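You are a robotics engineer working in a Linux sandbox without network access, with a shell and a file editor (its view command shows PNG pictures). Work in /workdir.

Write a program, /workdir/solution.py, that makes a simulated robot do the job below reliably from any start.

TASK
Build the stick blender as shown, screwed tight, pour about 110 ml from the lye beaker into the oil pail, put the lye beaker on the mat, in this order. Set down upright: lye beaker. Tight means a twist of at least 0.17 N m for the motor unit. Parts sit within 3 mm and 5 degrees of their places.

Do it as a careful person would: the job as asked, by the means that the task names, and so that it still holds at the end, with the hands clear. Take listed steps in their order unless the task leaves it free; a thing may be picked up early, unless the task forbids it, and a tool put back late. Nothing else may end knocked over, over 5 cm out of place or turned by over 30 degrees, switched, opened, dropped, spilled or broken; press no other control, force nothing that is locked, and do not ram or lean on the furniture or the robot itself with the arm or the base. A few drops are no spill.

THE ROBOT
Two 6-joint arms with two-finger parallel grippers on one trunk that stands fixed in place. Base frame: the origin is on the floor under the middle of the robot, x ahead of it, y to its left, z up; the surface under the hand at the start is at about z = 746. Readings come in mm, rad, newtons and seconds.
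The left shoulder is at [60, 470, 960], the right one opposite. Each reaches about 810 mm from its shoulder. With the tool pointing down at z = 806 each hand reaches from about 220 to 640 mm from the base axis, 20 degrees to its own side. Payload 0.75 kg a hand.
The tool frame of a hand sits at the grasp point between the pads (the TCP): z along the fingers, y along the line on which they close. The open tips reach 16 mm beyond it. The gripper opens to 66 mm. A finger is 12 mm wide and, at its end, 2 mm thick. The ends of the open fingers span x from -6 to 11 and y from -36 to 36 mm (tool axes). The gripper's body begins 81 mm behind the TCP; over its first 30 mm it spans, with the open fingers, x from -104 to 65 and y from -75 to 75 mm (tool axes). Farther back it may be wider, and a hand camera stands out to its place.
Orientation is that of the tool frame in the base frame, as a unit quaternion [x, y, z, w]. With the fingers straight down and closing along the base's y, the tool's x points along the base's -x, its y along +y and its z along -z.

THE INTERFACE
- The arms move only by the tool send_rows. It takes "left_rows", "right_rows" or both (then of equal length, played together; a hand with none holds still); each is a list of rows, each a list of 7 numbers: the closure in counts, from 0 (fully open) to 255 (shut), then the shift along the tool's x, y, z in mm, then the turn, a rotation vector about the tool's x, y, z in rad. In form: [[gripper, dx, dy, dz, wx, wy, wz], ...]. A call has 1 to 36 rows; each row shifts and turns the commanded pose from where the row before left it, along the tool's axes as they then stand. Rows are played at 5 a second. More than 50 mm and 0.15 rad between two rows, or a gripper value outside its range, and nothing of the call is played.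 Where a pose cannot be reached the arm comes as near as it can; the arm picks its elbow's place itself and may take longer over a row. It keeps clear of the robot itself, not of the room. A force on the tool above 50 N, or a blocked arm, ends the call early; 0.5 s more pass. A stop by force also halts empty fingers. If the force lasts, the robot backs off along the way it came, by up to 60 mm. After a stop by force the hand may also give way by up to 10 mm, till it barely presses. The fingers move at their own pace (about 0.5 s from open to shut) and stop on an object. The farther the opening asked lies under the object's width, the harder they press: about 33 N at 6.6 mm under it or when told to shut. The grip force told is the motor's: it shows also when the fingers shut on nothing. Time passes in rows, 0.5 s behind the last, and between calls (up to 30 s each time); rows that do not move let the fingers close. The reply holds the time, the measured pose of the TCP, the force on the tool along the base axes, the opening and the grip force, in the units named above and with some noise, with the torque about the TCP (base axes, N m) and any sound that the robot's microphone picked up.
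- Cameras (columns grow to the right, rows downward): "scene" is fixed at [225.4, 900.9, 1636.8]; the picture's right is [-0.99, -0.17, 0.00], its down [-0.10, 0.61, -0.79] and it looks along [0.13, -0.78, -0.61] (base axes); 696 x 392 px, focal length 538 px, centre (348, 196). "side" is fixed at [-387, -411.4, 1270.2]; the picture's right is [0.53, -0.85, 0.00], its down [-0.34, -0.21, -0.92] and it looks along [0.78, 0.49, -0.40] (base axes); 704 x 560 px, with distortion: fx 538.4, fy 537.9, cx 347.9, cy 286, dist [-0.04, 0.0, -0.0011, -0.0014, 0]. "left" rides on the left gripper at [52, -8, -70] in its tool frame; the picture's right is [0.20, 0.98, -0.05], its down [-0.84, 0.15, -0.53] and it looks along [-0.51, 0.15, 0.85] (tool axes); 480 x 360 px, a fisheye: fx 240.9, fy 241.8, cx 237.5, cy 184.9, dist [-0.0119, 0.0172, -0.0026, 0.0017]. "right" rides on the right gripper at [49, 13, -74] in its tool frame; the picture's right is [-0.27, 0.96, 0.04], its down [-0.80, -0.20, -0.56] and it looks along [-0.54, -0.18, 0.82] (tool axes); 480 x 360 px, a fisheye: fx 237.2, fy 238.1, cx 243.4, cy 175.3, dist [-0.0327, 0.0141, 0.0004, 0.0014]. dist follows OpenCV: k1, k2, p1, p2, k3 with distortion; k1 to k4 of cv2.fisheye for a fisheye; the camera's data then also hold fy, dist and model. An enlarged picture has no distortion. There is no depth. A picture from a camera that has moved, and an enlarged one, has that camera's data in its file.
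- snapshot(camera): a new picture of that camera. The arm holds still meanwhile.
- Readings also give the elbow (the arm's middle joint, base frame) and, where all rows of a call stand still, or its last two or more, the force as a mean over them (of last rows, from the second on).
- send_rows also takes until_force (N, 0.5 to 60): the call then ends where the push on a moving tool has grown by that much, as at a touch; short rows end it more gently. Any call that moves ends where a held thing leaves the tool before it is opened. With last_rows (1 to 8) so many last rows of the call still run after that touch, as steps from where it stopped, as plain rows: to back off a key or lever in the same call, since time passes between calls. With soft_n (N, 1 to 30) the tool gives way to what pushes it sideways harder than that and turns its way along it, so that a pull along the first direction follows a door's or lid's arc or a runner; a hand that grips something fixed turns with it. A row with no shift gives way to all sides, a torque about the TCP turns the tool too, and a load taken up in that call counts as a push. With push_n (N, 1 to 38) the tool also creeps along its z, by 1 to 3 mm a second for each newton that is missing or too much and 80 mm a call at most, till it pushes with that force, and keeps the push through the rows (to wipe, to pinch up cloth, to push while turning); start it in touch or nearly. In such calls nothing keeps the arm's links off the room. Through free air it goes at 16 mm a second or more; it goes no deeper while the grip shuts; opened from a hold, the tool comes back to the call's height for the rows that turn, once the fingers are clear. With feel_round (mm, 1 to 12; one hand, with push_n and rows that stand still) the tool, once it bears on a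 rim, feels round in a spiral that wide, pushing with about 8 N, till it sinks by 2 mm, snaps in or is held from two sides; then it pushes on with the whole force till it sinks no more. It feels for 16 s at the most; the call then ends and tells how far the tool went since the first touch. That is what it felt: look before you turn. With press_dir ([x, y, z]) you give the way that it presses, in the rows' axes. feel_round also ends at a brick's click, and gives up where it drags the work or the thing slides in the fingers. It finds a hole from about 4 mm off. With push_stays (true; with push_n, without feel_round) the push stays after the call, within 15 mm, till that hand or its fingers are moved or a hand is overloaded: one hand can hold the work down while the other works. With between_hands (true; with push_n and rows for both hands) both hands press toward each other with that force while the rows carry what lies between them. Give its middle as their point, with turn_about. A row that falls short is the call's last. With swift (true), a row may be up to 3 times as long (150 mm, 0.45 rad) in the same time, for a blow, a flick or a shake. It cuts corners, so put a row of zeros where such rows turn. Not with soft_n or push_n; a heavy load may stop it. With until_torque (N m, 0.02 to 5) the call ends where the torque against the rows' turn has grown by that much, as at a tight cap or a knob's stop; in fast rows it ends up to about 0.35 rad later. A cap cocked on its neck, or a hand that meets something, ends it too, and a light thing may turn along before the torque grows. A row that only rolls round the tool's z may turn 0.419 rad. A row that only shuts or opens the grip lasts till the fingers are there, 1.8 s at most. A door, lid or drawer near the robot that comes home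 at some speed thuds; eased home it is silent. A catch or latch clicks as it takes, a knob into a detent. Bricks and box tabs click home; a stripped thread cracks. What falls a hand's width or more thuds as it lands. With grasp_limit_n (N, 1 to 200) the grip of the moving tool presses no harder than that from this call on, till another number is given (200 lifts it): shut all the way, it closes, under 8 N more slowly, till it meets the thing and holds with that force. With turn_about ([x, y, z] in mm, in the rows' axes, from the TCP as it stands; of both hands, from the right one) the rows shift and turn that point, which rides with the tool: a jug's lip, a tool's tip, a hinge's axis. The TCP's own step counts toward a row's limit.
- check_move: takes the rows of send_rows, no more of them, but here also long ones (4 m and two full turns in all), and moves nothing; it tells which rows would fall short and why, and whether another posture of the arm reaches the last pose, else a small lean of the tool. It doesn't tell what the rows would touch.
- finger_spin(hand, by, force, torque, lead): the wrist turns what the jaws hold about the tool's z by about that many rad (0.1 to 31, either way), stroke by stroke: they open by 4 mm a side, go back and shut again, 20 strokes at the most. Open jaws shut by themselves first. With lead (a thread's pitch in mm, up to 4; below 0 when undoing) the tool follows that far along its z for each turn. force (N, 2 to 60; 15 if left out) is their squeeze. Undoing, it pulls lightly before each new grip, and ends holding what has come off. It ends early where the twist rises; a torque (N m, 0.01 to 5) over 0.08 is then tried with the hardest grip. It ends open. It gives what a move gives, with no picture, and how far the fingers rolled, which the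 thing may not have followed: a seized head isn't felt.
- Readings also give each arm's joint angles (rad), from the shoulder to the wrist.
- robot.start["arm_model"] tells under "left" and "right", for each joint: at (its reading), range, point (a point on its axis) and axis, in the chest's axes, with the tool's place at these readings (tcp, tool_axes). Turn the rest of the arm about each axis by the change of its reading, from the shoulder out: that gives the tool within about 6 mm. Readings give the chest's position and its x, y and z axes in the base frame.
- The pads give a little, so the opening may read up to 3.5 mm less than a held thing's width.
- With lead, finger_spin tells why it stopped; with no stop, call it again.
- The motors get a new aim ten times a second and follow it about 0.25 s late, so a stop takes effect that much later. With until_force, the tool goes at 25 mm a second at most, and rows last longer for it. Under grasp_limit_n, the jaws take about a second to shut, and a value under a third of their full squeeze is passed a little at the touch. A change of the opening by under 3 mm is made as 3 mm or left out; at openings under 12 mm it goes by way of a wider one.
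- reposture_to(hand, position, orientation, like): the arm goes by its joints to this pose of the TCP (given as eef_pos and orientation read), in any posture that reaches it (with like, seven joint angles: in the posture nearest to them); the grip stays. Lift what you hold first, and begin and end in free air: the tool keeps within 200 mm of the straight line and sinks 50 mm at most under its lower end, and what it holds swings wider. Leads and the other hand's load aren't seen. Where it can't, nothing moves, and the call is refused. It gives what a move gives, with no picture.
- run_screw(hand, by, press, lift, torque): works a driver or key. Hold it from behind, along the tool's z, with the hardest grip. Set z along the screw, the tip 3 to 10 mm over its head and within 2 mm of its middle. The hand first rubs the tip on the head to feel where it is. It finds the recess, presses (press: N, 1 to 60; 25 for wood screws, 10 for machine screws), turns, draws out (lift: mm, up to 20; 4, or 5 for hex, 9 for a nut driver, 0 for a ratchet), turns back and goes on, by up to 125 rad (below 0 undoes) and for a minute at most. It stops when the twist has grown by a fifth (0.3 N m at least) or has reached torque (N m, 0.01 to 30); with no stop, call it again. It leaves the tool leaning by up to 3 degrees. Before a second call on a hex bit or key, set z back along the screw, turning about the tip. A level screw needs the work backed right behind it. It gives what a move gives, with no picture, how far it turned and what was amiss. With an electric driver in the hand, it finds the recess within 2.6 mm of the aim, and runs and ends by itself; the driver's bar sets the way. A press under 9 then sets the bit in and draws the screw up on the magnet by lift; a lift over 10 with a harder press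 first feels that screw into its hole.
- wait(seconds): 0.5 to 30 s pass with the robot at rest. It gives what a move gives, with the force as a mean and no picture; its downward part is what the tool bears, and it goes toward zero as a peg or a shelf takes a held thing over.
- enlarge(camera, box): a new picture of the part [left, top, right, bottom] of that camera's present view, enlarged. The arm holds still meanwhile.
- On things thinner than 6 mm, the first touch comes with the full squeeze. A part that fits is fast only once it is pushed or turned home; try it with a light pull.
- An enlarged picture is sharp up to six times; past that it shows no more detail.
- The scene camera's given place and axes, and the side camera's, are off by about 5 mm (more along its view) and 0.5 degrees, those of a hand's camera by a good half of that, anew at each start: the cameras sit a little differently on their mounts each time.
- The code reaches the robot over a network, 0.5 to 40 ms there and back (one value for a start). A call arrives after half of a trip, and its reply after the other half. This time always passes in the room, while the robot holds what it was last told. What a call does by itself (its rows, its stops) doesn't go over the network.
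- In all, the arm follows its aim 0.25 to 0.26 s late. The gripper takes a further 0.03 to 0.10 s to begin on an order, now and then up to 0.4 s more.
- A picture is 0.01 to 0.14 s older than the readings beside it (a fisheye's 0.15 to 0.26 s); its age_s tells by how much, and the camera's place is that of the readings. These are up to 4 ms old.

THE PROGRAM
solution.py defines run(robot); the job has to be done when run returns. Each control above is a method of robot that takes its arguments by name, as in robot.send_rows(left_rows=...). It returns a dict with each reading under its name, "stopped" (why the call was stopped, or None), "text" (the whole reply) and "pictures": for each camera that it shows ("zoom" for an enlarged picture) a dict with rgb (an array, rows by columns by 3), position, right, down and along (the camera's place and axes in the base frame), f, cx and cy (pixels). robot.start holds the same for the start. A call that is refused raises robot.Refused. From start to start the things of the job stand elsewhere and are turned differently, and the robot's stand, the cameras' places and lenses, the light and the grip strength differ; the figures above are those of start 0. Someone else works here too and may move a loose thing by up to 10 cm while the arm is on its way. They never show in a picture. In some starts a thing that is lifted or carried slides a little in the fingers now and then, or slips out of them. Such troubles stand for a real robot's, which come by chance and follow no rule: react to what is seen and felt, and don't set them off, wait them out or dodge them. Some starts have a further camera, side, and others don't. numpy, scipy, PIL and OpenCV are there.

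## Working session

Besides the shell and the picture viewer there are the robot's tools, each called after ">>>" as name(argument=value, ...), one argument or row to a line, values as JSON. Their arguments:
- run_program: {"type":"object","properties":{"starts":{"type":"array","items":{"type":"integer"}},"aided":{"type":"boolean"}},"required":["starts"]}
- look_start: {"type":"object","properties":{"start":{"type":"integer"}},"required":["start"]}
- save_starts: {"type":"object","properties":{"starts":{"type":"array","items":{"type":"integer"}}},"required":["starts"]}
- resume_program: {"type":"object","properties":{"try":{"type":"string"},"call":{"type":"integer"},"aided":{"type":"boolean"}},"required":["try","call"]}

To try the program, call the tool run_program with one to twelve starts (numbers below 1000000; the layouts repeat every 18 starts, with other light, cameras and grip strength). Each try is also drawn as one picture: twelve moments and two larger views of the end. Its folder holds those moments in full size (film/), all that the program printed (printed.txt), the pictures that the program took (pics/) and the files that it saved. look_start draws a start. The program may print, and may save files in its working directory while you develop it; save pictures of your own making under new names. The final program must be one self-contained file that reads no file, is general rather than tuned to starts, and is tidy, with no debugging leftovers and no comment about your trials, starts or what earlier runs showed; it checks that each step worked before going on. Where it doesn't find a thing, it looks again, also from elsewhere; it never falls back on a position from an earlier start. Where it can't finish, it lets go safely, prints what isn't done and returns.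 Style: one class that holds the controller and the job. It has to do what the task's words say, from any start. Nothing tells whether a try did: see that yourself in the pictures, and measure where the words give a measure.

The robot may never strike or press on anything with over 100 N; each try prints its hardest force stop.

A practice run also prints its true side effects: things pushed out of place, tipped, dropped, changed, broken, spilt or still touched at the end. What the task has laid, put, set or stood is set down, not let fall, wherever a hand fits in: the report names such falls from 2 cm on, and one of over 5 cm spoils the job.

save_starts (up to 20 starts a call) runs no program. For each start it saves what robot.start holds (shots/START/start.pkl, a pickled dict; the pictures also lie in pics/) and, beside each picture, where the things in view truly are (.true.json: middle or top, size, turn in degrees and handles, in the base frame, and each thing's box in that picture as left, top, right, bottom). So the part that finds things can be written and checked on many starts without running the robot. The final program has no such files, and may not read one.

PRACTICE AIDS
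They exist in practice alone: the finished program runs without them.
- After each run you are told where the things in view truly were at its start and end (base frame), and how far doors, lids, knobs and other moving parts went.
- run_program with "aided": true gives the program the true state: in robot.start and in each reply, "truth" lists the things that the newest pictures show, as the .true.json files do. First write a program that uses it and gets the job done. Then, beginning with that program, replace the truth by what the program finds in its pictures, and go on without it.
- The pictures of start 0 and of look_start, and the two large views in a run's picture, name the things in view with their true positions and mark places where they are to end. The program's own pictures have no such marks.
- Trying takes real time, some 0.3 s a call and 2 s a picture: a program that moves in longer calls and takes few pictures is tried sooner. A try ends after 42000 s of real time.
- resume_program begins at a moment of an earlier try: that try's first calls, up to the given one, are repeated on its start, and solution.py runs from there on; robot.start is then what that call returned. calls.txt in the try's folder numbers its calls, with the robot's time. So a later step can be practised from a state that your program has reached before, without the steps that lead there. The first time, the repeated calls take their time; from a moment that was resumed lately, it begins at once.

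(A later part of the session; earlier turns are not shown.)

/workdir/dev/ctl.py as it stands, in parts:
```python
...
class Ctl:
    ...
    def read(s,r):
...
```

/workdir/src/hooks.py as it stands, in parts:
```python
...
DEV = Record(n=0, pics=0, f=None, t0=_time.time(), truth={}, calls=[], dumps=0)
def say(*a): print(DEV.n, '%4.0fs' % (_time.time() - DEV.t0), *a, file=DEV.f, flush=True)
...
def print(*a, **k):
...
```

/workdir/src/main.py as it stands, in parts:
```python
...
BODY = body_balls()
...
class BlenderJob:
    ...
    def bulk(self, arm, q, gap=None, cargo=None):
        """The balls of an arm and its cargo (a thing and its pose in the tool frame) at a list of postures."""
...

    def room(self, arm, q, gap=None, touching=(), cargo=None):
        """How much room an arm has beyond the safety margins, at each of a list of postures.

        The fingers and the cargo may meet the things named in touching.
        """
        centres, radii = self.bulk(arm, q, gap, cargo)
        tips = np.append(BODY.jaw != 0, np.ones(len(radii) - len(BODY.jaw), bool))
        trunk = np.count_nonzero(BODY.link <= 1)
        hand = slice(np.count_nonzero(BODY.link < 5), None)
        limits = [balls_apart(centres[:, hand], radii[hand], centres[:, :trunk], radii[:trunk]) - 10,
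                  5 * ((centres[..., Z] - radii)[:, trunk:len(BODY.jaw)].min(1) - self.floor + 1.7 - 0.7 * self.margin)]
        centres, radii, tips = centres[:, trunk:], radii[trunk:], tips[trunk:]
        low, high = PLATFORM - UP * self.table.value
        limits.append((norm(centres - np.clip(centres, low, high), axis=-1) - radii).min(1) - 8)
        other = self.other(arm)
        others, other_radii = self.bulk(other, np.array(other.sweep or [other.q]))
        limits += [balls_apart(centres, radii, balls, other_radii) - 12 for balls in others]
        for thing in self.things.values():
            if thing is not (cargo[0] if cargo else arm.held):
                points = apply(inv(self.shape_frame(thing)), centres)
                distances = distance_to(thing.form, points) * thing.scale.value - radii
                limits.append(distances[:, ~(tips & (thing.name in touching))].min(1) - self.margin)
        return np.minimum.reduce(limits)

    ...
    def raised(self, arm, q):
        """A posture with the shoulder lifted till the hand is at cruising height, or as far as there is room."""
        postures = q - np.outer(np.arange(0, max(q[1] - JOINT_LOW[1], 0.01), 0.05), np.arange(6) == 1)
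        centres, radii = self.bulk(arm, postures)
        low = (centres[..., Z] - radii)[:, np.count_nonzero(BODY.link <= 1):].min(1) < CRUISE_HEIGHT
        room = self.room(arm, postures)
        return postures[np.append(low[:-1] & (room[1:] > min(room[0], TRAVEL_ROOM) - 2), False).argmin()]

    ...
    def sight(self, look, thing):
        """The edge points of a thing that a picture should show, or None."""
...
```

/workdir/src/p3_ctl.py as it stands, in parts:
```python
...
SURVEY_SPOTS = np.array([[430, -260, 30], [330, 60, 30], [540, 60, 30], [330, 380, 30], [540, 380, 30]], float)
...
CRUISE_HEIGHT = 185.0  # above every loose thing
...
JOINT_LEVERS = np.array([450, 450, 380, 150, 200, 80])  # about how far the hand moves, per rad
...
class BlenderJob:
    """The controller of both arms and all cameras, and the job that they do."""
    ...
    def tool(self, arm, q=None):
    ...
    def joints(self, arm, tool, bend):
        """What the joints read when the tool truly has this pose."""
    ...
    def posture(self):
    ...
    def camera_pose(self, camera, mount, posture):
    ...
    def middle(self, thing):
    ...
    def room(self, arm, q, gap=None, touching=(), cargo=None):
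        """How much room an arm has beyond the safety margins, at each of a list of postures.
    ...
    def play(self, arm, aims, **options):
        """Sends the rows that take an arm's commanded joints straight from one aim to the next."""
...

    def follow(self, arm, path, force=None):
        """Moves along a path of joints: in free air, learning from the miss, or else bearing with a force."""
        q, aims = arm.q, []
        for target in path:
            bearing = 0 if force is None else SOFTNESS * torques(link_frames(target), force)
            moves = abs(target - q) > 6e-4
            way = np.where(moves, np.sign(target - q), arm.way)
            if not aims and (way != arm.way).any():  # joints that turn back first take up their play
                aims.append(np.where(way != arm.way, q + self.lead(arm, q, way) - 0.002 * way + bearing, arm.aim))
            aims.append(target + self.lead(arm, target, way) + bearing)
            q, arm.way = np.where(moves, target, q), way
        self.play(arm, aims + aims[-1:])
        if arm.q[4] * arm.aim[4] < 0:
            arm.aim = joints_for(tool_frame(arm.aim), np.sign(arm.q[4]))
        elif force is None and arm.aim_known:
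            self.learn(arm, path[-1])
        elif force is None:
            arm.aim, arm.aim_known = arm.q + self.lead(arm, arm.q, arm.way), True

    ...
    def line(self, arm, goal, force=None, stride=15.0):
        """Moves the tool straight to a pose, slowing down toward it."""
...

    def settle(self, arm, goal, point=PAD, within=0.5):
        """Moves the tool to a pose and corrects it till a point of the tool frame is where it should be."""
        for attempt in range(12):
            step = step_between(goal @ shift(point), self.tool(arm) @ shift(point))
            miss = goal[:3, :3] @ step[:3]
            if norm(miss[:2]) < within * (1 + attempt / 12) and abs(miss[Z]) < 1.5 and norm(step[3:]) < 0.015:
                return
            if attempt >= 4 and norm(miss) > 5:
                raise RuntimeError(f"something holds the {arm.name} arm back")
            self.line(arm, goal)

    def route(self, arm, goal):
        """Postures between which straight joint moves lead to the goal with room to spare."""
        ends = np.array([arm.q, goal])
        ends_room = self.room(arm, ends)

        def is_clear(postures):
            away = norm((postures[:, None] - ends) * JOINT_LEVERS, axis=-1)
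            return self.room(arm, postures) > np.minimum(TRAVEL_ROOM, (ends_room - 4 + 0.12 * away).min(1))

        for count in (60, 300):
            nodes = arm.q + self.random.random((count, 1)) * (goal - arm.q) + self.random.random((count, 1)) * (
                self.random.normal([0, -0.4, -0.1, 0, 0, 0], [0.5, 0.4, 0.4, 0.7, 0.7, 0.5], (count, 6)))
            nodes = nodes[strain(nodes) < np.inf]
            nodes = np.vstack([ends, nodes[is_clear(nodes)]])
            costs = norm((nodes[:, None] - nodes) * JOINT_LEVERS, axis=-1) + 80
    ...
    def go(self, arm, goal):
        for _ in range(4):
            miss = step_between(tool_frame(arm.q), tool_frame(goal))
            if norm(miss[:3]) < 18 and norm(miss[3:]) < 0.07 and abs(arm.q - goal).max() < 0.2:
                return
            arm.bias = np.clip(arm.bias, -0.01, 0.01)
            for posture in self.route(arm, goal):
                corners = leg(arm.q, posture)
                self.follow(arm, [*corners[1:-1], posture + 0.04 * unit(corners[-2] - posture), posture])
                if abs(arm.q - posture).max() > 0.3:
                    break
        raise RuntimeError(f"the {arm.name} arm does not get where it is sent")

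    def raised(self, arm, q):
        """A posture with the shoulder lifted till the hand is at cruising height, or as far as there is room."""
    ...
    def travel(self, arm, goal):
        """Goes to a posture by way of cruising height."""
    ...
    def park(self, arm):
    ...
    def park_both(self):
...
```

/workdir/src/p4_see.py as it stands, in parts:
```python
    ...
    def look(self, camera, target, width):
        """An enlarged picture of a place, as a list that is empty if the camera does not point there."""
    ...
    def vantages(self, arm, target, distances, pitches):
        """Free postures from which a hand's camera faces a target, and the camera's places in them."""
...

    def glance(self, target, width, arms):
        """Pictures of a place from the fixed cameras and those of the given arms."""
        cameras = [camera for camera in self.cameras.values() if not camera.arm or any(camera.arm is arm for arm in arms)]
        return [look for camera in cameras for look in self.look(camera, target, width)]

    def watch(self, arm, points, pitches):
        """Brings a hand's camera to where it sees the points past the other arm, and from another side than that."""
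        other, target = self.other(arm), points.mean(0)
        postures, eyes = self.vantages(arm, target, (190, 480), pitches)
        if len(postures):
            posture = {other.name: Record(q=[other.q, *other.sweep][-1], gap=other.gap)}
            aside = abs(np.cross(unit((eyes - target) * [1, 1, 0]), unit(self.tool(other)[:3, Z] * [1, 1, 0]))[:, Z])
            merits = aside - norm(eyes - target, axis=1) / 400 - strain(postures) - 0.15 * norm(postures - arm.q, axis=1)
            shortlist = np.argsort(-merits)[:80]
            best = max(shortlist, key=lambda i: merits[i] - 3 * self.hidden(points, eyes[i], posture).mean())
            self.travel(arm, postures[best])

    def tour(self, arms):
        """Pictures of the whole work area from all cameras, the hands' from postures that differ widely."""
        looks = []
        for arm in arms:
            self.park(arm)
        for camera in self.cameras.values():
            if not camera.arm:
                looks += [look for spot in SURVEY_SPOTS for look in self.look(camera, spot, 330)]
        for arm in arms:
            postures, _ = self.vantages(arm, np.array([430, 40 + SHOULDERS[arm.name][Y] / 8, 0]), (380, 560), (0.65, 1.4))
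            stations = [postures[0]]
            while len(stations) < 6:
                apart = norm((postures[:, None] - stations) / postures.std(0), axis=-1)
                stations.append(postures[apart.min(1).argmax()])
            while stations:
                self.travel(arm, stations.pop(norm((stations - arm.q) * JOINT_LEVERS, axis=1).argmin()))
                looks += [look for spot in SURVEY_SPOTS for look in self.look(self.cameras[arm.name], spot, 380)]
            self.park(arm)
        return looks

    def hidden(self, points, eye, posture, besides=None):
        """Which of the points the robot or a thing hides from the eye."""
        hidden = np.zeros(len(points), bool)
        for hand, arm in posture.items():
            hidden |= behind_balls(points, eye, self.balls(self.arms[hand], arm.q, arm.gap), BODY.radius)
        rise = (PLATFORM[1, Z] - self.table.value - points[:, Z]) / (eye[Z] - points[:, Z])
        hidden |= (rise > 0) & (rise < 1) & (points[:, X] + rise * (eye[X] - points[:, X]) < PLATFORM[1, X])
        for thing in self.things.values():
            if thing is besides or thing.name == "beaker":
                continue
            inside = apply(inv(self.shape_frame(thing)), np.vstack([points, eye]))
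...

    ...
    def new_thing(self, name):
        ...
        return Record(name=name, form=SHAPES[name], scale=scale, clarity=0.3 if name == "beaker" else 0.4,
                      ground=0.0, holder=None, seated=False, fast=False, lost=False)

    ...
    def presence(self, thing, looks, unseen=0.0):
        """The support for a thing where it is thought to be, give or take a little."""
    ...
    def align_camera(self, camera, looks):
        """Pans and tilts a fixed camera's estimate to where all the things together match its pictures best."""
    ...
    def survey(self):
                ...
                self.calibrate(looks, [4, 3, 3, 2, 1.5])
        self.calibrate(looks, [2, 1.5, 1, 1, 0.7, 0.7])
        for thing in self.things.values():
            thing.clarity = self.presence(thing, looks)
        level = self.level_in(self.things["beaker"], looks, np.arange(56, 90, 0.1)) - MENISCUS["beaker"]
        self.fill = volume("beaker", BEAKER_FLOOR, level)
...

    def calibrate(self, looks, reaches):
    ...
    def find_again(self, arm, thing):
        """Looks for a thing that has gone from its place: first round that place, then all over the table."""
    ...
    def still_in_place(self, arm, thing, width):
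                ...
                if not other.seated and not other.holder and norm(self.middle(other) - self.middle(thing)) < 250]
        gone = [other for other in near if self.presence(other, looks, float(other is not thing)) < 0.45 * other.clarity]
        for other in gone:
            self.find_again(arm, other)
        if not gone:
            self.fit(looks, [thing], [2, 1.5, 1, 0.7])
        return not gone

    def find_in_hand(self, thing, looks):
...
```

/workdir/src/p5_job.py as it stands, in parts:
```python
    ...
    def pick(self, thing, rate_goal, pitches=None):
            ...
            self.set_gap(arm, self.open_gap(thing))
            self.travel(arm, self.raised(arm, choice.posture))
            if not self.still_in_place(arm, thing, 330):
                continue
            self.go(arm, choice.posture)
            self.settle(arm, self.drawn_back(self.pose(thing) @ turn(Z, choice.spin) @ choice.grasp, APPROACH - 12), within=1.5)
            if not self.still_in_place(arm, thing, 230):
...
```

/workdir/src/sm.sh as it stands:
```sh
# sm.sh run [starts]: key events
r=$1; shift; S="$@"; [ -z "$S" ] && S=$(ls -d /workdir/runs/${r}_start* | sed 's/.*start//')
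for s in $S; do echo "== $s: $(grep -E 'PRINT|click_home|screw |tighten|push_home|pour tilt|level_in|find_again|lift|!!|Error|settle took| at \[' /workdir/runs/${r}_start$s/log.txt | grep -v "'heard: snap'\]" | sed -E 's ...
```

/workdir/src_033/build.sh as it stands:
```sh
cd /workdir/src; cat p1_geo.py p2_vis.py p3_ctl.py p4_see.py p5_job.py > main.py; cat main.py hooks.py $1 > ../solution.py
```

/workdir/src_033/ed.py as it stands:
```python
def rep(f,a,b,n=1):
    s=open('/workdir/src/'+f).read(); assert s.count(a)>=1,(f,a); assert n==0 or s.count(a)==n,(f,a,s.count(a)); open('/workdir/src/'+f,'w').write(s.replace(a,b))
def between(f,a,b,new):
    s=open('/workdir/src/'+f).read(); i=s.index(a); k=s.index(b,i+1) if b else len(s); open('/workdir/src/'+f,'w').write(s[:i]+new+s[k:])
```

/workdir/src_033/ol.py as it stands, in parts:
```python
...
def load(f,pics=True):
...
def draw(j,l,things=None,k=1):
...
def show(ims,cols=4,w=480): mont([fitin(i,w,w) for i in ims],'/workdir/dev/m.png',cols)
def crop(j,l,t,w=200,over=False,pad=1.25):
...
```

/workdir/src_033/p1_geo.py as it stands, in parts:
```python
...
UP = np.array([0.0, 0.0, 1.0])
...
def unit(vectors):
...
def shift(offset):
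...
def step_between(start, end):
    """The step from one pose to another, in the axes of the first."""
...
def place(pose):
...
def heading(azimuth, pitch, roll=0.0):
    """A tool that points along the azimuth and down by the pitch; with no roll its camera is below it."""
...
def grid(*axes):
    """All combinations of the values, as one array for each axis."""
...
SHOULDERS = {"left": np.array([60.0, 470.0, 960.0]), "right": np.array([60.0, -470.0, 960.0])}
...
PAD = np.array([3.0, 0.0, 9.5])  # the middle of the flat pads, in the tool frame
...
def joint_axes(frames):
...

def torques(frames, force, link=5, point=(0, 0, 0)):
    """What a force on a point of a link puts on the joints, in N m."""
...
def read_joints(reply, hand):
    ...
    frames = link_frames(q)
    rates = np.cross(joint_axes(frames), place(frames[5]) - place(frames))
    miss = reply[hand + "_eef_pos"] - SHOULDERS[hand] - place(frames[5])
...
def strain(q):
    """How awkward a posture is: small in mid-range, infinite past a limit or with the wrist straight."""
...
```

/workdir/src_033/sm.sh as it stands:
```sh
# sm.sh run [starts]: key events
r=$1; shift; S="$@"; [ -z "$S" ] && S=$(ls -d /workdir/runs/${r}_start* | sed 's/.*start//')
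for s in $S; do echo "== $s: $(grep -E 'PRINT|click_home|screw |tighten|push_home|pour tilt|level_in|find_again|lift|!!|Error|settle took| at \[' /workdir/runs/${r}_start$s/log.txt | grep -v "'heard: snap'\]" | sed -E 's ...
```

```bash
cd /workdir/src && cat > e.py <<'E'
from ed import *
between('p3_ctl.py','    def settle','    def route','''    def settle(self, arm, goal, point=PAD, within=0.5):
        """Moves the tool to a pose and corrects it till a point of the tool frame is where it should be.

        The shoulder and the elbow stick the most, so they stay out of a correction where that will do.
        """
        misses = []
        for attempt in range(14):
            frames, leeway = self.frames(arm, arm.q), np.repeat([within * (1 + attempt / 12), 2, 0.015], [2, 1, 3])
            now = frames[5] @ shift(point)
            misses.append((step_between(now, goal @ shift(point)).reshape(2, 3) @ now[:3, :3].T).ravel())
            miss = misses[-1] / leeway
            if max(norm(miss[:2]), abs(miss[Z]), norm(miss[3:])) < 1:
                return
            if attempt >= 4 and min(np.array(misses)[-4:, :3] @ unit(misses[-1][:3])) > 4:
                raise RuntimeError(f"something holds the {arm.name} arm back")
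            for moving in np.array([[1, 0, 0, 1, 1, 1], [1, 0, 1, 1, 1, 1]]):
                rates = joint_rates(frames, place(now)).T * moving / leeway[:, None]
                change = np.linalg.pinv(rates) @ miss
                if norm(rates @ change - miss) < 0.8 and abs(change).max() < 0.04:
                    self.follow(arm, [arm.q + change], moving=moving)
                    break
            else:
                self.line(arm, goal)

''')
rep('p3_ctl.py','def follow(self, arm, path, force=None):','def follow(self, arm, path, force=None, moving=True):')
rep('p3_ctl.py','self.play(arm, aims + aims[-1:])','self.play(arm, np.where(moving, aims + aims[-1:], arm.aim))')
rep('p1_geo.py','''def torques(''','''def joint_rates(frames, point):
    """How each joint shifts a point that the hand carries, and how it turns the hand."""
    axes = joint_axes(frames)
    return np.hstack([np.cross(axes, point - place(frames)), axes])


def torques(''')
rep('p1_geo.py','rates = np.cross(joint_axes(frames), place(frames[5]) - place(frames))','rates = joint_rates(frames, place(frames[5]))[:, :3]')
E
python e.py && cat > x1.py <<'E'
def old_settle(self, arm, goal, point=PAD, within=0.5):
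    for attempt in range(12):
        step = step_between(goal @ shift(point), self.tool(arm) @ shift(point))
        miss = goal[:3, :3] @ step[:3]
        if norm(miss[:2]) < within * (1 + attempt / 12) and abs(miss[Z]) < 1.5 and norm(step[3:]) < 0.015:
            return
        self.line(arm, goal)
def _exp(self, first):
    self.floor = 200
    for arm in self.arms.values():
        self.park_both(); R = {0: [], 1: []}; rng = np.random.default_rng(1); k = 0
        while k < 14:
            goal = shift([rng.uniform(400, 520), rng.uniform(-50, 250) * np.sign(SHOULDERS[arm.name][1]), 250]) @ heading(rng.uniform(-1.5, 1.5), rng.uniform(.3, 1.3))
            q = self.joints(arm, shift(UP * np.array([[30], [0]])) @ goal, 1)
            if not strain(q).max() < 1 or self.room(arm, q).min() < 0: continue
            k += 1
            for m in (k % 2, 1 - k % 2):
                self.go(arm, q[0]); self.line(arm, shift(UP * 11) @ goal); n = DEV.n
                self.attempt(lambda: (old_settle, _settle)[m](self, arm, goal)); e = place(self.tool(arm) @ shift(PAD)) - place(goal @ shift(PAD))
                R[m].append((DEV.n - n, norm(e[:2])))
        for m in R: say(arm.name, m, np.array(R[m])[:, 0].astype(int), np.mean(R[m], 0), np.max(R[m], 0))
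BlenderJob.run = _exp
E
sh build.sh x1.py; rm -f ../dev/m.png; cat > t.py <<'E'
from ol import *
ims=[]
for s in (16,38,43):
    j,(t,L,*_),T=load(sorted(glob.glob(f'/workdir/runs/034_start{s}/st/*level_in*'))[0],False)
    ims+=[draw(j,l) for l in L if l.camera.name=='scene']
show(ims,5,300)
E
python t.py
```

```text
(no output)
```

View /workdir/dev/m.png

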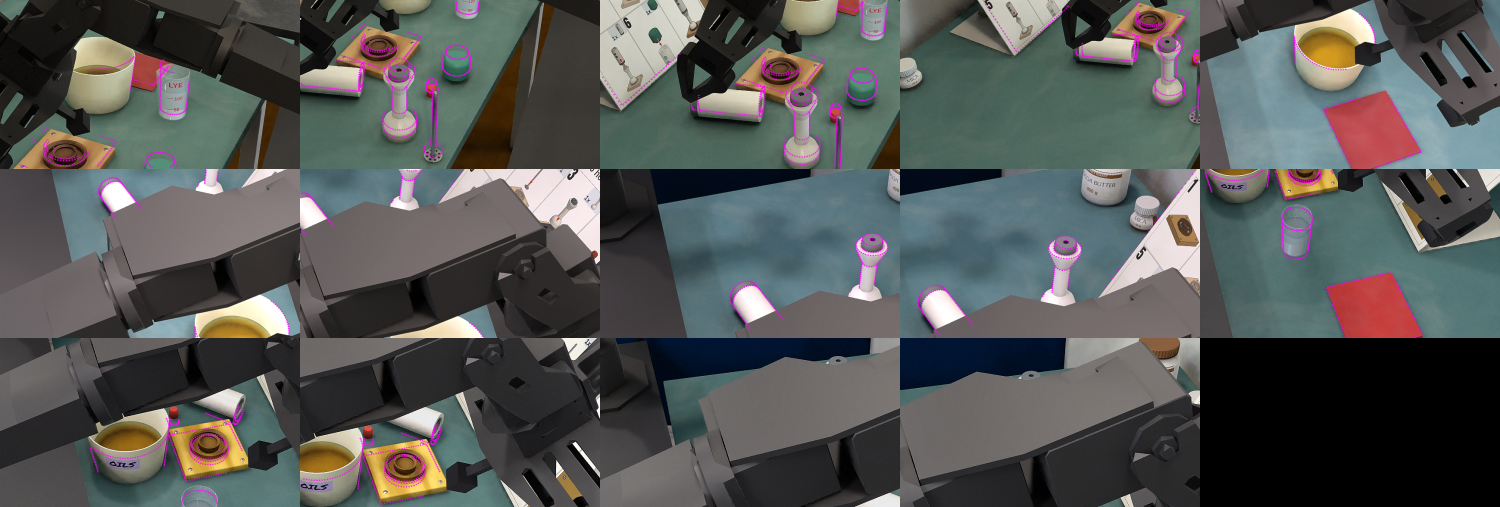

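>>> run_program(
  starts=[43,46],
  aided=true,
)

```text
start 43: the program ran to its end; ended at 451 s after 294 calls; force stops 0; side effects: none; picture: runs/035_start43/film.png
truly, at the start (base frame, mm): beater rod middle [285.0, 263.0, 807.0], turned 43.0 degrees; blender shaft middle [498.0, 362.0, 804.0], turned 1.0 degrees; drive coupling middle [389.0, 90.0, 747.0], turned 75.0 degrees; motor unit middle [474.0, 96.0, 763.0], turned -47.0 degrees; battery pack middle [406.0, 253.0, 760.0], turned 118.0 degrees; lye beaker middle [343.0, -202.0, 785.0], turned 110.0 degrees; oil pail middle [275.0, -1.0, 785.0], turned -21.0 degrees; mat top [433.0, -373.0, 740.0], turned -92.0 degrees
truly, at the end (base frame, mm): beater rod middle [285.0, 263.0, 807.0], turned 43.0 degrees; blender shaft middle [498.0, 362.0, 804.0], turned 1.0 degrees; drive coupling middle [389.0, 90.0, 747.0], turned 75.0 degrees; motor unit middle [474.0, 96.0, 763.0], turned -47.0 degrees; battery pack middle [406.0, 253.0, 760.0], turned 118.0 degrees; lye beaker middle [343.0, -202.0, 785.0], turned 110.0 degrees; oil pail middle [275.0, -1.0, 785.0], turned -21.0 degrees; mat top [433.0, -373.0, 740.0], turned -92.0 degrees; leaflet middle [683.0, -70.0, 876.0], turned -93.0 degrees

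start 46: the program ran to its end; ended at 449 s after 285 calls; force stops 0; side effects: none; picture: runs/035_start46/film.png
truly, at the start (base frame, mm): beater rod middle [535.0, 19.0, 818.0], turned 11.0 degrees; blender shaft middle [348.0, 345.0, 815.0], turned -179.0 degrees; drive coupling middle [296.0, 68.0, 758.0], turned 47.0 degrees; motor unit middle [445.0, 463.0, 774.0], turned -63.0 degrees; battery pack middle [434.0, 187.0, 771.0], turned -54.0 degrees; lye beaker middle [298.0, -99.0, 796.0], turned 30.0 degrees; oil pail middle [478.0, -100.0, 796.0], turned -125.0 degrees; mat top [430.0, -313.0, 752.0], turned -94.0 degrees
truly, at the end (base frame, mm): beater rod middle [535.0, 19.0, 818.0], turned 11.0 degrees; blender shaft middle [348.0, 345.0, 815.0], turned -179.0 degrees; drive coupling middle [296.0, 68.0, 758.0], turned 47.0 degrees; motor unit middle [445.0, 463.0, 774.0], turned -63.0 degrees; battery pack middle [434.0, 187.0, 771.0], turned -54.0 degrees; lye beaker middle [298.0, -99.0, 796.0], turned 30.0 degrees; oil pail middle [478.0, -100.0, 796.0], turned -125.0 degrees; mat top [430.0, -313.0, 752.0], turned -94.0 degrees; leaflet middle [734.0, -26.0, 877.0], turned -93.0 degrees
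```

```bash
cd /workdir/runs; cut -c1-200 035_start*/log.txt
```

```text
150  119s left 0 [6 4 2 3 3 6 2 2 1 7 3 1 2 2] [3.14 0.37] [7.   0.74]
150  119s left 1 [6 1 3 3 4 2 4 2 6 1 4 4 3 1] [3.14 0.43] [6.   0.65]
294  238s right 0 [2 1 5 4 1 1 7 2 3 2 6 1 2 2] [2.79 0.43] [7.   0.75]
294  238s right 1 [2 1 7 2 7 5 4 4 1 2 3 4 1 2] [3.21 0.45] [7.   0.71]
294  238s end cpu 2
145  115s left 0 [2 2 4 2 2 3 1 1 1 4 2 7 3 4] [2.71 0.44] [7.   0.58]
145  115s left 1 [5 2 2 2 7 1 2 6 1 7 2 4 1 3] [3.21 0.42] [7.   0.58]
285  235s right 0 [4 4 4 5 1 1 1 1 1 1 2 5 1 2] [2.36 0.37] [5.   0.57]
285  235s right 1 [5 3 6 3 1 1 5 1 7 6 2 3 1 3] [3.36 0.35] [7.   0.63]
285  235s end cpu 2
```

```bash
cd /workdir/src && cat > e.py <<'E'
from ed import *
between('p3_ctl.py','    def settle','    def route','''    def settle(self, arm, goal, point=PAD, within=0.5):
        """Moves the tool to a pose and corrects it till a point of the tool frame is where it should be."""
        misses = []
        for attempt in range(14):
            step = step_between(goal @ shift(point), self.tool(arm) @ shift(point))
            miss = goal[:3, :3] @ step[:3]
            if norm(miss[:2]) < within * (1 + attempt / 12) and abs(miss[Z]) < 1.8 and norm(step[3:]) < 0.015:
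                return
            misses.append(miss)
            if attempt >= 4 and min(misses[-4:] @ unit(miss)) > 4:
                raise RuntimeError(f"something holds the {arm.name} arm back")
            self.line(arm, goal)

''')
rep('p3_ctl.py','def follow(self, arm, path, force=None, moving=True):','def follow(self, arm, path, force=None):')
rep('p3_ctl.py','self.play(arm, np.where(moving, aims + aims[-1:], arm.aim))','self.play(arm, aims + aims[-1:])')
between('p1_geo.py','def joint_rates','def torques(','')
rep('p1_geo.py','rates = joint_rates(frames, place(frames[5]))[:, :3]','rates = np.cross(joint_axes(frames), place(frames[5]) - place(frames))')
rep('p3_ctl.py','''        for _ in range(4):
            miss = step''','''        for _ in range(6):
            miss = step''')
between('p4_see.py','    def tour','    def hidden','''    def overlook(self, arm, thing, near):
        """Brings a hand near a posture, but above all loose things and to where its camera sees one of them."""
        target = self.middle(thing)
        postures, eyes = self.vantages(arm, target, (240, 430), (0.7, 1.45))
        if not len(postures):
            raise RuntimeError(f"the {arm.name} hand gets no view of the {thing.name}")
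        too_low = np.maximum(CRUISE_HEIGHT - self.height(arm, postures), 0)
        shortlist = np.argsort(norm((postures - near) * JOINT_LEVERS, axis=1) + 20 * too_low)[:12]
        self.travel(arm, postures[min(shortlist, key=lambda i: self.hidden(target[None], eyes[i], {}, thing)[0])])

    def look_past_arms(self, best_shares):
        """Pictures from the fixed cameras of those parts of the work area that show better than they have so far."""
        looks, patch = [], np.column_stack(grid(*[np.arange(-120, 121, 40)] * 2, 0))
        for camera, spot in itertools.product(self.fixed_cameras(), SURVEY_SPOTS):
            eye = place(self.camera_pose(camera, camera.mount, {}))
            share = 1 - self.hidden(spot + patch, eye, self.posture()).mean()
            if share > best_shares.get((camera.name, *spot), 0) + 0.15:
                best_shares[(camera.name, *spot)] = share
                looks += self.look(camera, spot, 330)
        return looks

    def tour(self, arms):
        """Pictures of the whole work area from all cameras, the hands' from postures that differ widely."""
        best_shares = {}
        looks = self.look_past_arms(best_shares)
        for arm in arms:
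            self.park(arm)
        for arm in arms:
            target = np.array([430, 40 + SHOULDERS[arm.name][Y] / 8, 0])
            postures, _ = self.vantages(arm, target, (380, 560), (0.65, 1.4))
            stations = [postures[0]]
            while len(stations) < 6:
                apart = norm((postures[:, None] - stations) / postures.std(0), axis=-1)
                stations.append(postures[apart.min(1).argmax()])
            while stations:
                self.travel(arm, stations.pop(norm((stations - arm.q) * JOINT_LEVERS, axis=1).argmin()))
                looks += [look for spot in SURVEY_SPOTS for look in self.look(self.cameras[arm.name], spot, 380)]
                looks += self.look_past_arms(best_shares)
            self.park(arm)
        return looks

''')
between('p4_see.py','    def glance','    def watch','''    def fixed_cameras(self):
        return [camera for camera in self.cameras.values() if not camera.arm]

    def glance(self, target, width, arms):
        """Pictures of a place from the fixed cameras and those of the given arms."""
        cameras = self.fixed_cameras() + [self.cameras[arm.name] for arm in arms]
        return [look for camera in cameras for look in self.look(camera, target, width)]

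''')
rep('p4_see.py','''        self.calibrate(looks, [2, 1.5, 1, 1, 0.7, 0.7])
        for thing in self.things.values():
            thing.clarity = self.presence(thing, looks)
''','''        for camera in self.fixed_cameras():
            self.align_camera(camera, looks)
        self.calibrate(looks, [3, 2, 1.5, 1, 1, 0.7, 0.7])
        for thing in self.things.values():
            thing.clarity = self.presence(thing, looks)
''')
rep('p4_see.py','ground=0.0, holder=None,','false_alarms=0, ground=0.0, holder=None,')
rep('p4_see.py','''        gone = [other for other in near if self.presence(other, looks, float(other is not thing)) < 0.45 * other.clarity]
        for other in gone:
            self.find_again(arm, other)
''','''        gone = [other for other in near if self.presence(other, looks, float(other is not thing))
                < 0.45 * other.clarity / max(1, other.false_alarms)]
        for other in gone:
            before = self.middle(other)
            self.find_again(arm, other)
            other.false_alarms += norm(self.middle(other) - before) < 6
''')
rep('p5_job.py','''            self.travel(arm, self.raised(arm, choice.posture))
''','''            self.overlook(arm, thing, self.raised(arm, choice.posture))
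''')
rep('p5_job.py','''            self.go(arm, choice.posture)
''','''            self.travel(arm, choice.posture)
''')
E
python e.py && sh build.sh && python -c "import main"; grep -h 'level_in beaker' ../runs/0{29,30,31,32}*/log.txt | awk '{printf "%s ", $5}'
```

```text
62.1 62.0 62.9 61.8 62.8 61.9 61.9 62.6 
```

>>> run_program(
  starts=[16,38,43,51,52,53,54,55,56,59,60,62],
  aided=true,
)

```text
start 16: the program ran to its end; ended at 129 s after 98 calls; force stops 0; side effects: none; picture: runs/036_start16/film.png
truly, at the start (base frame, mm): beater rod middle [316.0, 199.0, 816.0], turned -10.0 degrees; blender shaft middle [393.0, 161.0, 813.0], turned 2.0 degrees; drive coupling middle [369.0, 48.0, 751.0], turned -1.0 degrees; motor unit middle [563.0, 105.0, 769.0], turned -168.0 degrees; battery pack middle [340.0, -23.0, 766.0], turned 139.0 degrees; lye beaker middle [380.0, -250.0, 789.0], turned -158.0 degrees; oil pail middle [537.0, -255.0, 789.0], turned 119.0 degrees; mat top [496.0, -380.0, 744.0], turned -96.0 degrees
truly, at the end (base frame, mm): beater rod middle [316.0, 199.0, 816.0], turned -10.0 degrees; blender shaft middle [393.0, 161.0, 813.0], turned 2.0 degrees; drive coupling middle [369.0, 48.0, 751.0], turned -1.0 degrees; motor unit middle [563.0, 105.0, 769.0], turned -168.0 degrees; battery pack middle [340.0, -23.0, 766.0], turned 139.0 degrees; lye beaker middle [380.0, -250.0, 789.0], turned -158.0 degrees; oil pail middle [537.0, -255.0, 789.0], turned 119.0 degrees; mat top [496.0, -380.0, 744.0], turned -96.0 degrees

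start 38: the program ran to its end; ended at 121 s after 96 calls; force stops 0; side effects: none; picture: runs/036_start38/film.png
truly, at the start (base frame, mm): beater rod middle [248.0, 30.0, 809.0], turned 85.0 degrees; blender shaft middle [503.0, 218.0, 806.0], turned -123.0 degrees; drive coupling middle [537.0, -5.0, 747.0], turned 113.0 degrees; motor unit middle [309.0, 206.0, 764.0], turned 104.0 degrees; battery pack middle [432.0, 126.0, 761.0], turned -83.0 degrees; lye beaker middle [227.0, -91.0, 784.0], turned 21.0 degrees; oil pail middle [417.0, -188.0, 785.0], turned -153.0 degrees; mat top [445.0, -343.0, 740.0], turned -85.0 degrees
truly, at the end (base frame, mm): beater rod middle [248.0, 30.0, 809.0], turned 85.0 degrees; blender shaft middle [503.0, 218.0, 806.0], turned -123.0 degrees; drive coupling middle [537.0, -5.0, 747.0], turned 113.0 degrees; motor unit middle [309.0, 206.0, 764.0], turned 104.0 degrees; battery pack middle [432.0, 126.0, 761.0], turned -83.0 degrees; lye beaker middle [227.0, -91.0, 784.0], turned 21.0 degrees; oil pail middle [417.0, -188.0, 785.0], turned -153.0 degrees; mat top [445.0, -343.0, 740.0], turned -85.0 degrees

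start 43: the program ran to its end; ended at 119 s after 95 calls; force stops 0; side effects: none; picture: runs/036_start43/film.png
truly, at the start (base frame, mm): beater rod middle [285.0, 263.0, 807.0], turned 43.0 degrees; blender shaft middle [498.0, 362.0, 804.0], turned 1.0 degrees; drive coupling middle [389.0, 90.0, 747.0], turned 75.0 degrees; motor unit middle [474.0, 96.0, 763.0], turned -47.0 degrees; battery pack middle [406.0, 253.0, 760.0], turned 118.0 degrees; lye beaker middle [343.0, -202.0, 785.0], turned 110.0 degrees; oil pail middle [275.0, -1.0, 785.0], turned -21.0 degrees; mat top [433.0, -373.0, 740.0], turned -92.0 degrees
truly, at the end (base frame, mm): beater rod middle [285.0, 263.0, 807.0], turned 43.0 degrees; blender shaft middle [498.0, 362.0, 804.0], turned 1.0 degrees; drive coupling middle [389.0, 90.0, 747.0], turned 75.0 degrees; motor unit middle [474.0, 96.0, 763.0], turned -47.0 degrees; battery pack middle [406.0, 253.0, 760.0], turned 118.0 degrees; lye beaker middle [343.0, -202.0, 785.0], turned 110.0 degrees; oil pail middle [275.0, -1.0, 785.0], turned -21.0 degrees; mat top [433.0, -373.0, 740.0], turned -92.0 degrees

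start 51: the program ran to its end; ended at 124 s after 98 calls; force stops 0; side effects: none; picture: runs/036_start51/film.png
truly, at the start (base frame, mm): beater rod middle [546.0, -11.0, 830.0], turned 59.0 degrees; blender shaft middle [323.0, 207.0, 827.0], turned 141.0 degrees; drive coupling middle [416.0, 262.0, 762.0], turned -117.0 degrees; motor unit middle [266.0, 44.0, 780.0], turned -90.0 degrees; battery pack middle [481.0, 192.0, 777.0], turned 88.0 degrees; lye beaker middle [242.0, -172.0, 799.0], turned 98.0 degrees; oil pail middle [384.0, -118.0, 799.0], turned -86.0 degrees; mat top [404.0, -324.0, 754.0], turned -100.0 degrees
truly, at the end (base frame, mm): beater rod middle [546.0, -11.0, 830.0], turned 59.0 degrees; blender shaft middle [323.0, 207.0, 827.0], turned 141.0 degrees; drive coupling middle [416.0, 262.0, 762.0], turned -117.0 degrees; motor unit middle [266.0, 44.0, 780.0], turned -90.0 degrees; battery pack middle [481.0, 192.0, 777.0], turned 88.0 degrees; lye beaker middle [242.0, -172.0, 799.0], turned 98.0 degrees; oil pail middle [384.0, -118.0, 799.0], turned -86.0 degrees; mat top [404.0, -324.0, 754.0], turned -100.0 degrees

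start 52: the program ran to its end; ended at 119 s after 94 calls; force stops 0; side effects: none; picture: runs/036_start52/film.png
truly, at the start (base frame, mm): beater rod middle [316.0, 199.0, 816.0], turned -10.0 degrees; blender shaft middle [393.0, 161.0, 813.0], turned 2.0 degrees; drive coupling middle [369.0, 48.0, 751.0], turned -1.0 degrees; motor unit middle [563.0, 105.0, 769.0], turned -168.0 degrees; battery pack middle [340.0, -23.0, 766.0], turned 139.0 degrees; lye beaker middle [380.0, -250.0, 789.0], turned -158.0 degrees; oil pail middle [537.0, -255.0, 789.0], turned 119.0 degrees; mat top [496.0, -380.0, 744.0], turned -96.0 degrees
truly, at the end (base frame, mm): beater rod middle [316.0, 199.0, 816.0], turned -10.0 degrees; blender shaft middle [393.0, 161.0, 813.0], turned 2.0 degrees; drive coupling middle [369.0, 48.0, 751.0], turned -1.0 degrees; motor unit middle [563.0, 105.0, 769.0], turned -168.0 degrees; battery pack middle [340.0, -23.0, 766.0], turned 139.0 degrees; lye beaker middle [380.0, -250.0, 789.0], turned -158.0 degrees; oil pail middle [537.0, -255.0, 789.0], turned 119.0 degrees; mat top [496.0, -380.0, 744.0], turned -96.0 degrees

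start 53: the program ran to its end; ended at 117 s after 95 calls; force stops 0; side effects: none; picture: runs/036_start53/film.png
truly, at the start (base frame, mm): beater rod middle [314.0, 108.0, 810.0], turned -114.0 degrees; blender shaft middle [530.0, 315.0, 807.0], turned -161.0 degrees; drive coupling middle [260.0, 354.0, 746.0], turned 100.0 degrees; motor unit middle [408.0, 239.0, 763.0], turned -91.0 degrees; battery pack middle [336.0, 297.0, 760.0], turned -84.0 degrees; lye beaker middle [273.0, -288.0, 783.0], turned 44.0 degrees; oil pail middle [378.0, -95.0, 783.0], turned -172.0 degrees; mat top [423.0, -290.0, 738.0], turned -94.0 degrees
truly, at the end (base frame, mm): beater rod middle [314.0, 108.0, 810.0], turned -114.0 degrees; blender shaft middle [530.0, 315.0, 807.0], turned -161.0 degrees; drive coupling middle [260.0, 354.0, 746.0], turned 100.0 degrees; motor unit middle [408.0, 239.0, 763.0], turned -91.0 degrees; battery pack middle [336.0, 297.0, 760.0], turned -84.0 degrees; lye beaker middle [273.0, -288.0, 783.0], turned 44.0 degrees; oil pail middle [378.0, -95.0, 783.0], turned -172.0 degrees; mat top [423.0, -290.0, 738.0], turned -94.0 degrees

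start 54: the program ran to its end; ended at 119 s after 93 calls; force stops 0; side effects: none; picture: runs/036_start54/film.png
truly, at the start (base frame, mm): beater rod middle [422.0, 267.0, 821.0], turned -65.0 degrees; blender shaft middle [326.0, 3.0, 818.0], turned 133.0 degrees; drive coupling middle [305.0, -68.0, 756.0], turned -77.0 degrees; motor unit middle [559.0, 163.0, 774.0], turned -73.0 degrees; battery pack middle [612.0, 252.0, 771.0], turned -20.0 degrees; lye beaker middle [306.0, -178.0, 793.0], turned 25.0 degrees; oil pail middle [491.0, -131.0, 794.0], turned -164.0 degrees; mat top [438.0, -331.0, 749.0], turned -104.0 degrees
truly, at the end (base frame, mm): beater rod middle [422.0, 267.0, 821.0], turned -65.0 degrees; blender shaft middle [326.0, 3.0, 818.0], turned 133.0 degrees; drive coupling middle [305.0, -68.0, 756.0], turned -77.0 degrees; motor unit middle [559.0, 163.0, 774.0], turned -73.0 degrees; battery pack middle [612.0, 252.0, 771.0], turned -20.0 degrees; lye beaker middle [306.0, -178.0, 793.0], turned 25.0 degrees; oil pail middle [491.0, -131.0, 794.0], turned -164.0 degrees; mat top [438.0, -331.0, 749.0], turned -104.0 degrees

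start 55: the program ran to its end; ended at 120 s after 95 calls; force stops 0; side effects: none; picture: runs/036_start55/film.png
truly, at the start (base frame, mm): beater rod middle [362.0, 162.0, 802.0], turned -54.0 degrees; blender shaft middle [550.0, 206.0, 799.0], turned 136.0 degrees; drive coupling middle [339.0, 218.0, 744.0], turned -132.0 degrees; motor unit middle [289.0, 417.0, 760.0], turned -110.0 degrees; battery pack middle [354.0, -11.0, 757.0], turned 135.0 degrees; lye beaker middle [409.0, -336.0, 782.0], turned 10.0 degrees; oil pail middle [388.0, -202.0, 782.0], turned 98.0 degrees; mat top [522.0, -365.0, 738.0], turned -84.0 degrees
truly, at the end (base frame, mm): beater rod middle [362.0, 162.0, 802.0], turned -54.0 degrees; blender shaft middle [550.0, 206.0, 799.0], turned 136.0 degrees; drive coupling middle [339.0, 218.0, 744.0], turned -132.0 degrees; motor unit middle [289.0, 417.0, 760.0], turned -110.0 degrees; battery pack middle [354.0, -11.0, 757.0], turned 135.0 degrees; lye beaker middle [409.0, -336.0, 782.0], turned 10.0 degrees; oil pail middle [388.0, -202.0, 782.0], turned 98.0 degrees; mat top [522.0, -365.0, 738.0], turned -84.0 degrees

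start 56: the program ran to its end; ended at 114 s after 94 calls; force stops 0; side effects: none; picture: runs/036_start56/film.png
truly, at the start (base frame, mm): beater rod middle [248.0, 30.0, 809.0], turned 85.0 degrees; blender shaft middle [503.0, 218.0, 806.0], turned -123.0 degrees; drive coupling middle [537.0, -5.0, 747.0], turned 113.0 degrees; motor unit middle [309.0, 206.0, 764.0], turned 104.0 degrees; battery pack middle [432.0, 126.0, 761.0], turned -83.0 degrees; lye beaker middle [227.0, -91.0, 784.0], turned 21.0 degrees; oil pail middle [417.0, -188.0, 785.0], turned -153.0 degrees; mat top [445.0, -343.0, 740.0], turned -85.0 degrees
truly, at the end (base frame, mm): beater rod middle [248.0, 30.0, 809.0], turned 85.0 degrees; blender shaft middle [503.0, 218.0, 806.0], turned -123.0 degrees; drive coupling middle [537.0, -5.0, 747.0], turned 113.0 degrees; motor unit middle [309.0, 206.0, 764.0], turned 104.0 degrees; battery pack middle [432.0, 126.0, 761.0], turned -83.0 degrees; lye beaker middle [227.0, -91.0, 784.0], turned 21.0 degrees; oil pail middle [417.0, -188.0, 785.0], turned -153.0 degrees; mat top [445.0, -343.0, 740.0], turned -85.0 degrees

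start 59: the program ran to its end; ended at 123 s after 97 calls; force stops 0; side effects: none; picture: runs/036_start59/film.png
truly, at the start (base frame, mm): beater rod middle [547.0, 163.0, 819.0], turned 12.0 degrees; blender shaft middle [377.0, 418.0, 816.0], turned 173.0 degrees; drive coupling middle [287.0, 57.0, 753.0], turned -41.0 degrees; motor unit middle [352.0, 179.0, 771.0], turned 25.0 degrees; battery pack middle [435.0, 297.0, 768.0], turned 42.0 degrees; lye beaker middle [378.0, -345.0, 790.0], turned 168.0 degrees; oil pail middle [521.0, -45.0, 790.0], turned -96.0 degrees; mat top [541.0, -260.0, 746.0], turned -76.0 degrees
truly, at the end (base frame, mm): beater rod middle [547.0, 163.0, 819.0], turned 12.0 degrees; blender shaft middle [377.0, 418.0, 816.0], turned 173.0 degrees; drive coupling middle [287.0, 57.0, 753.0], turned -41.0 degrees; motor unit middle [352.0, 179.0, 771.0], turned 25.0 degrees; battery pack middle [435.0, 297.0, 768.0], turned 42.0 degrees; lye beaker middle [378.0, -345.0, 790.0], turned 168.0 degrees; oil pail middle [521.0, -45.0, 790.0], turned -96.0 degrees; mat top [541.0, -260.0, 746.0], turned -76.0 degrees

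start 60: the program ran to its end; ended at 125 s after 95 calls; force stops 0; side effects: none; picture: runs/036_start60/film.png
truly, at the start (base frame, mm): beater rod middle [221.0, 93.0, 812.0], turned -22.0 degrees; blender shaft middle [301.0, 182.0, 808.0], turned 154.0 degrees; drive coupling middle [522.0, -27.0, 746.0], turned 136.0 degrees; motor unit middle [382.0, 320.0, 764.0], turned -142.0 degrees; battery pack middle [254.0, 327.0, 761.0], turned -139.0 degrees; lye beaker middle [521.0, -154.0, 783.0], turned -22.0 degrees; oil pail middle [347.0, -193.0, 783.0], turned 109.0 degrees; mat top [459.0, -362.0, 739.0], turned -87.0 degrees
truly, at the end (base frame, mm): beater rod middle [221.0, 93.0, 812.0], turned -22.0 degrees; blender shaft middle [301.0, 182.0, 808.0], turned 154.0 degrees; drive coupling middle [522.0, -27.0, 746.0], turned 136.0 degrees; motor unit middle [382.0, 320.0, 764.0], turned -142.0 degrees; battery pack middle [254.0, 327.0, 761.0], turned -139.0 degrees; lye beaker middle [521.0, -154.0, 783.0], turned -22.0 degrees; oil pail middle [347.0, -193.0, 783.0], turned 109.0 degrees; mat top [459.0, -362.0, 739.0], turned -87.0 degrees

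start 62: the program ran to its end; ended at 120 s after 94 calls; force stops 0; side effects: none; picture: runs/036_start62/film.png
truly, at the start (base frame, mm): beater rod middle [270.0, 173.0, 824.0], turned 81.0 degrees; blender shaft middle [222.0, 299.0, 821.0], turned 151.0 degrees; drive coupling middle [345.0, 517.0, 758.0], turned 26.0 degrees; motor unit middle [321.0, 320.0, 776.0], turned 86.0 degrees; battery pack middle [478.0, 336.0, 773.0], turned -147.0 degrees; lye beaker middle [373.0, -148.0, 795.0], turned -110.0 degrees; oil pail middle [453.0, 34.0, 795.0], turned 20.0 degrees; mat top [521.0, -146.0, 750.0], turned -79.0 degrees
truly, at the end (base frame, mm): beater rod middle [270.0, 173.0, 824.0], turned 81.0 degrees; blender shaft middle [222.0, 299.0, 821.0], turned 151.0 degrees; drive coupling middle [345.0, 517.0, 758.0], turned 26.0 degrees; motor unit middle [321.0, 320.0, 776.0], turned 86.0 degrees; battery pack middle [478.0, 336.0, 773.0], turned -147.0 degrees; lye beaker middle [373.0, -148.0, 795.0], turned -110.0 degrees; oil pail middle [453.0, 34.0, 795.0], turned 20.0 degrees; mat top [521.0, -146.0, 750.0], turned -79.0 degrees
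```

```bash
cd /workdir/src && sed -i "s/| grep -v \"'heard: snap'\\\\]\"/| grep -v -E \"'heard: snap'\\\\]|poured about|level_in pail|tighten [ 0-9]\"/; s/s\/PRINT \/\//s\/PRINT \/\/; s\/ true tilt.*\/\/; s\/!! send_rows None ..(left|right) hand out of reach.*\/short\/; s\/np.int64\/\/; s\/ max F\/\//" sm.sh; W=100 N=18 sh sm.sh 036
```

```text
== 16: 97 beaker 62.0 peak 0.34 020;AttributeError: 'BlenderJob' object has no attribute 'height'. Did you mean: 'sight'?;
== 38: 95 beaker 61.9 peak 0.20 020;AttributeError: 'BlenderJob' object has no attribute 'height'. Did you mean: 'sight'?;
== 43: 94 beaker 61.5 peak 0.24 020;AttributeError: 'BlenderJob' object has no attribute 'height'. Did you mean: 'sight'?;
== 51: 97 beaker 62.3 peak 0.26 020;AttributeError: 'BlenderJob' object has no attribute 'height'. Did you mean: 'sight'?;
== 52: 93 beaker 61.8 peak 0.33 020;AttributeError: 'BlenderJob' object has no attribute 'height'. Did you mean: 'sight'?;
== 53: 94 beaker 61.9 peak 0.22 020;AttributeError: 'BlenderJob' object has no attribute 'height'. Did you mean: 'sight'?;
== 54: 92 beaker 61.6 peak 0.21 020;AttributeError: 'BlenderJob' object has no attribute 'height'. Did you mean: 'sight'?;
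== 55: 94 beaker 63.0 peak 0.31 020;AttributeError: 'BlenderJob' object has no attribute 'height'. Did you mean: 'sight'?;
== 56: 93 beaker 62.3 peak 0.26 020;AttributeError: 'BlenderJob' object has no attribute 'height'. Did you mean: 'sight'?;
== 59: 96 beaker 86.4 peak 0.13 020;AttributeError: 'BlenderJob' object has no attribute 'height'. Did you mean: 'sight'?;
== 60: 94 beaker 62.4 peak 0.31 020;AttributeError: 'BlenderJob' object has no attribute 'height'. Did you mean: 'sight'?;
== 62: 93 beaker 62.3 peak 0.41 020;AttributeError: 'BlenderJob' object has no attribute 'height'. Did you mean: 'sight'?;
```

```bash
cd /workdir/src && cat > lint.py <<'E'
import ast,builtins,symtable
src=open('/workdir/src/main.py').read(); T=ast.parse(src)
defs={n.name for n in ast.walk(T) if isinstance(n,ast.FunctionDef)}
A=[n for n in ast.walk(T) if isinstance(n,ast.Attribute) and isinstance(n.value,ast.Name) and n.value.id=='self']
st={n.attr for n in A if isinstance(n.ctx,ast.Store)}; ld={n.attr for n in A if isinstance(n.ctx,ast.Load)}
meth={n.name for c in T.body if isinstance(c,ast.ClassDef) for n in c.body if isinstance(n,ast.FunctionDef)}
top=symtable.symtable(src,'m','exec'); G={s.get_name() for s in top.get_symbols() if s.is_assigned() or s.is_imported()}
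used=set()
def walk(t):
    for s in t.get_symbols():
        if s.is_global() and s.is_referenced(): used.add(s.get_name())
    [walk(c) for c in t.get_children()]
walk(top)
o={'undefined':(ld-st-meth-{'trace','trace_pour'})|(used-G-set(dir(builtins))),'unused':((st|meth)-ld|G-used)-{'run','__init__'}}
for f in ast.walk(T):
    if isinstance(f,ast.FunctionDef):
        N=[n for n in ast.walk(f) if isinstance(n,ast.Name)]
        o['unused']|={f.name+'.'+x for x in ({n.id for n in N if isinstance(n.ctx,ast.Store)}|{a.arg for a in f.args.args})-{n.id for n in N if isinstance(n.ctx,ast.Load)} if x[0]!='_'}
for k,v in o.items():
    if v: print('LINT',k,v)
E
echo 'python lint.py' >> build.sh
cat > e.py <<'E'
from ed import *
rep('p3_ctl.py','''        centres, radii = self.bulk(arm, postures)
        low = (centres[..., Z] - radii)[:, np.count_nonzero(BODY.link <= 1):].min(1) < CRUISE_HEIGHT
''','''        low = self.height(arm, postures) < CRUISE_HEIGHT
''')
rep('p3_ctl.py','''    def room(self''','''    def height(self, arm, q):
        """How high the lowest point of a forearm, its hand and its cargo is, at each of a list of postures."""
        centres, radii = self.bulk(arm, q)
        return (centres[..., Z] - radii)[:, np.count_nonzero(BODY.link <= 1):].min(1)

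    def room(self''')
E
python e.py; sh build.sh; rm -f ../dev/m.png; cat > t.py <<'E'
from ol import *
ims=[]
for s in (59,):
    j,(t,L,lv),T=load(sorted(glob.glob(f'/workdir/runs/036_start{s}/st/*level_in*'))[0],False)
    ims+=[crop(j,l,t,240,False,1.0) for l in L if j.sight(l,t) and len(j.sight(l,t).points)>90]
    print(j.profile[::10])
show(ims[::max(1,len(ims)//12)][:12],6,240)
E
python t.py
```

```text
Traceback (most recent call last):
  File "/workdir/src/t.py", line 6, in <module>
    print(j.profile[::10])
          ^^^^^^^^^
AttributeError: 'BlenderJob' object has no attribute 'profile'
```

View /workdir/dev/m.png

```text
The path /workdir/dev/m.png does not exist. Please provide a valid path.
```

```bash
cd /workdir/src && sed -i '/j.profile/d' t.py && python t.py
```

```text
(no output)
```

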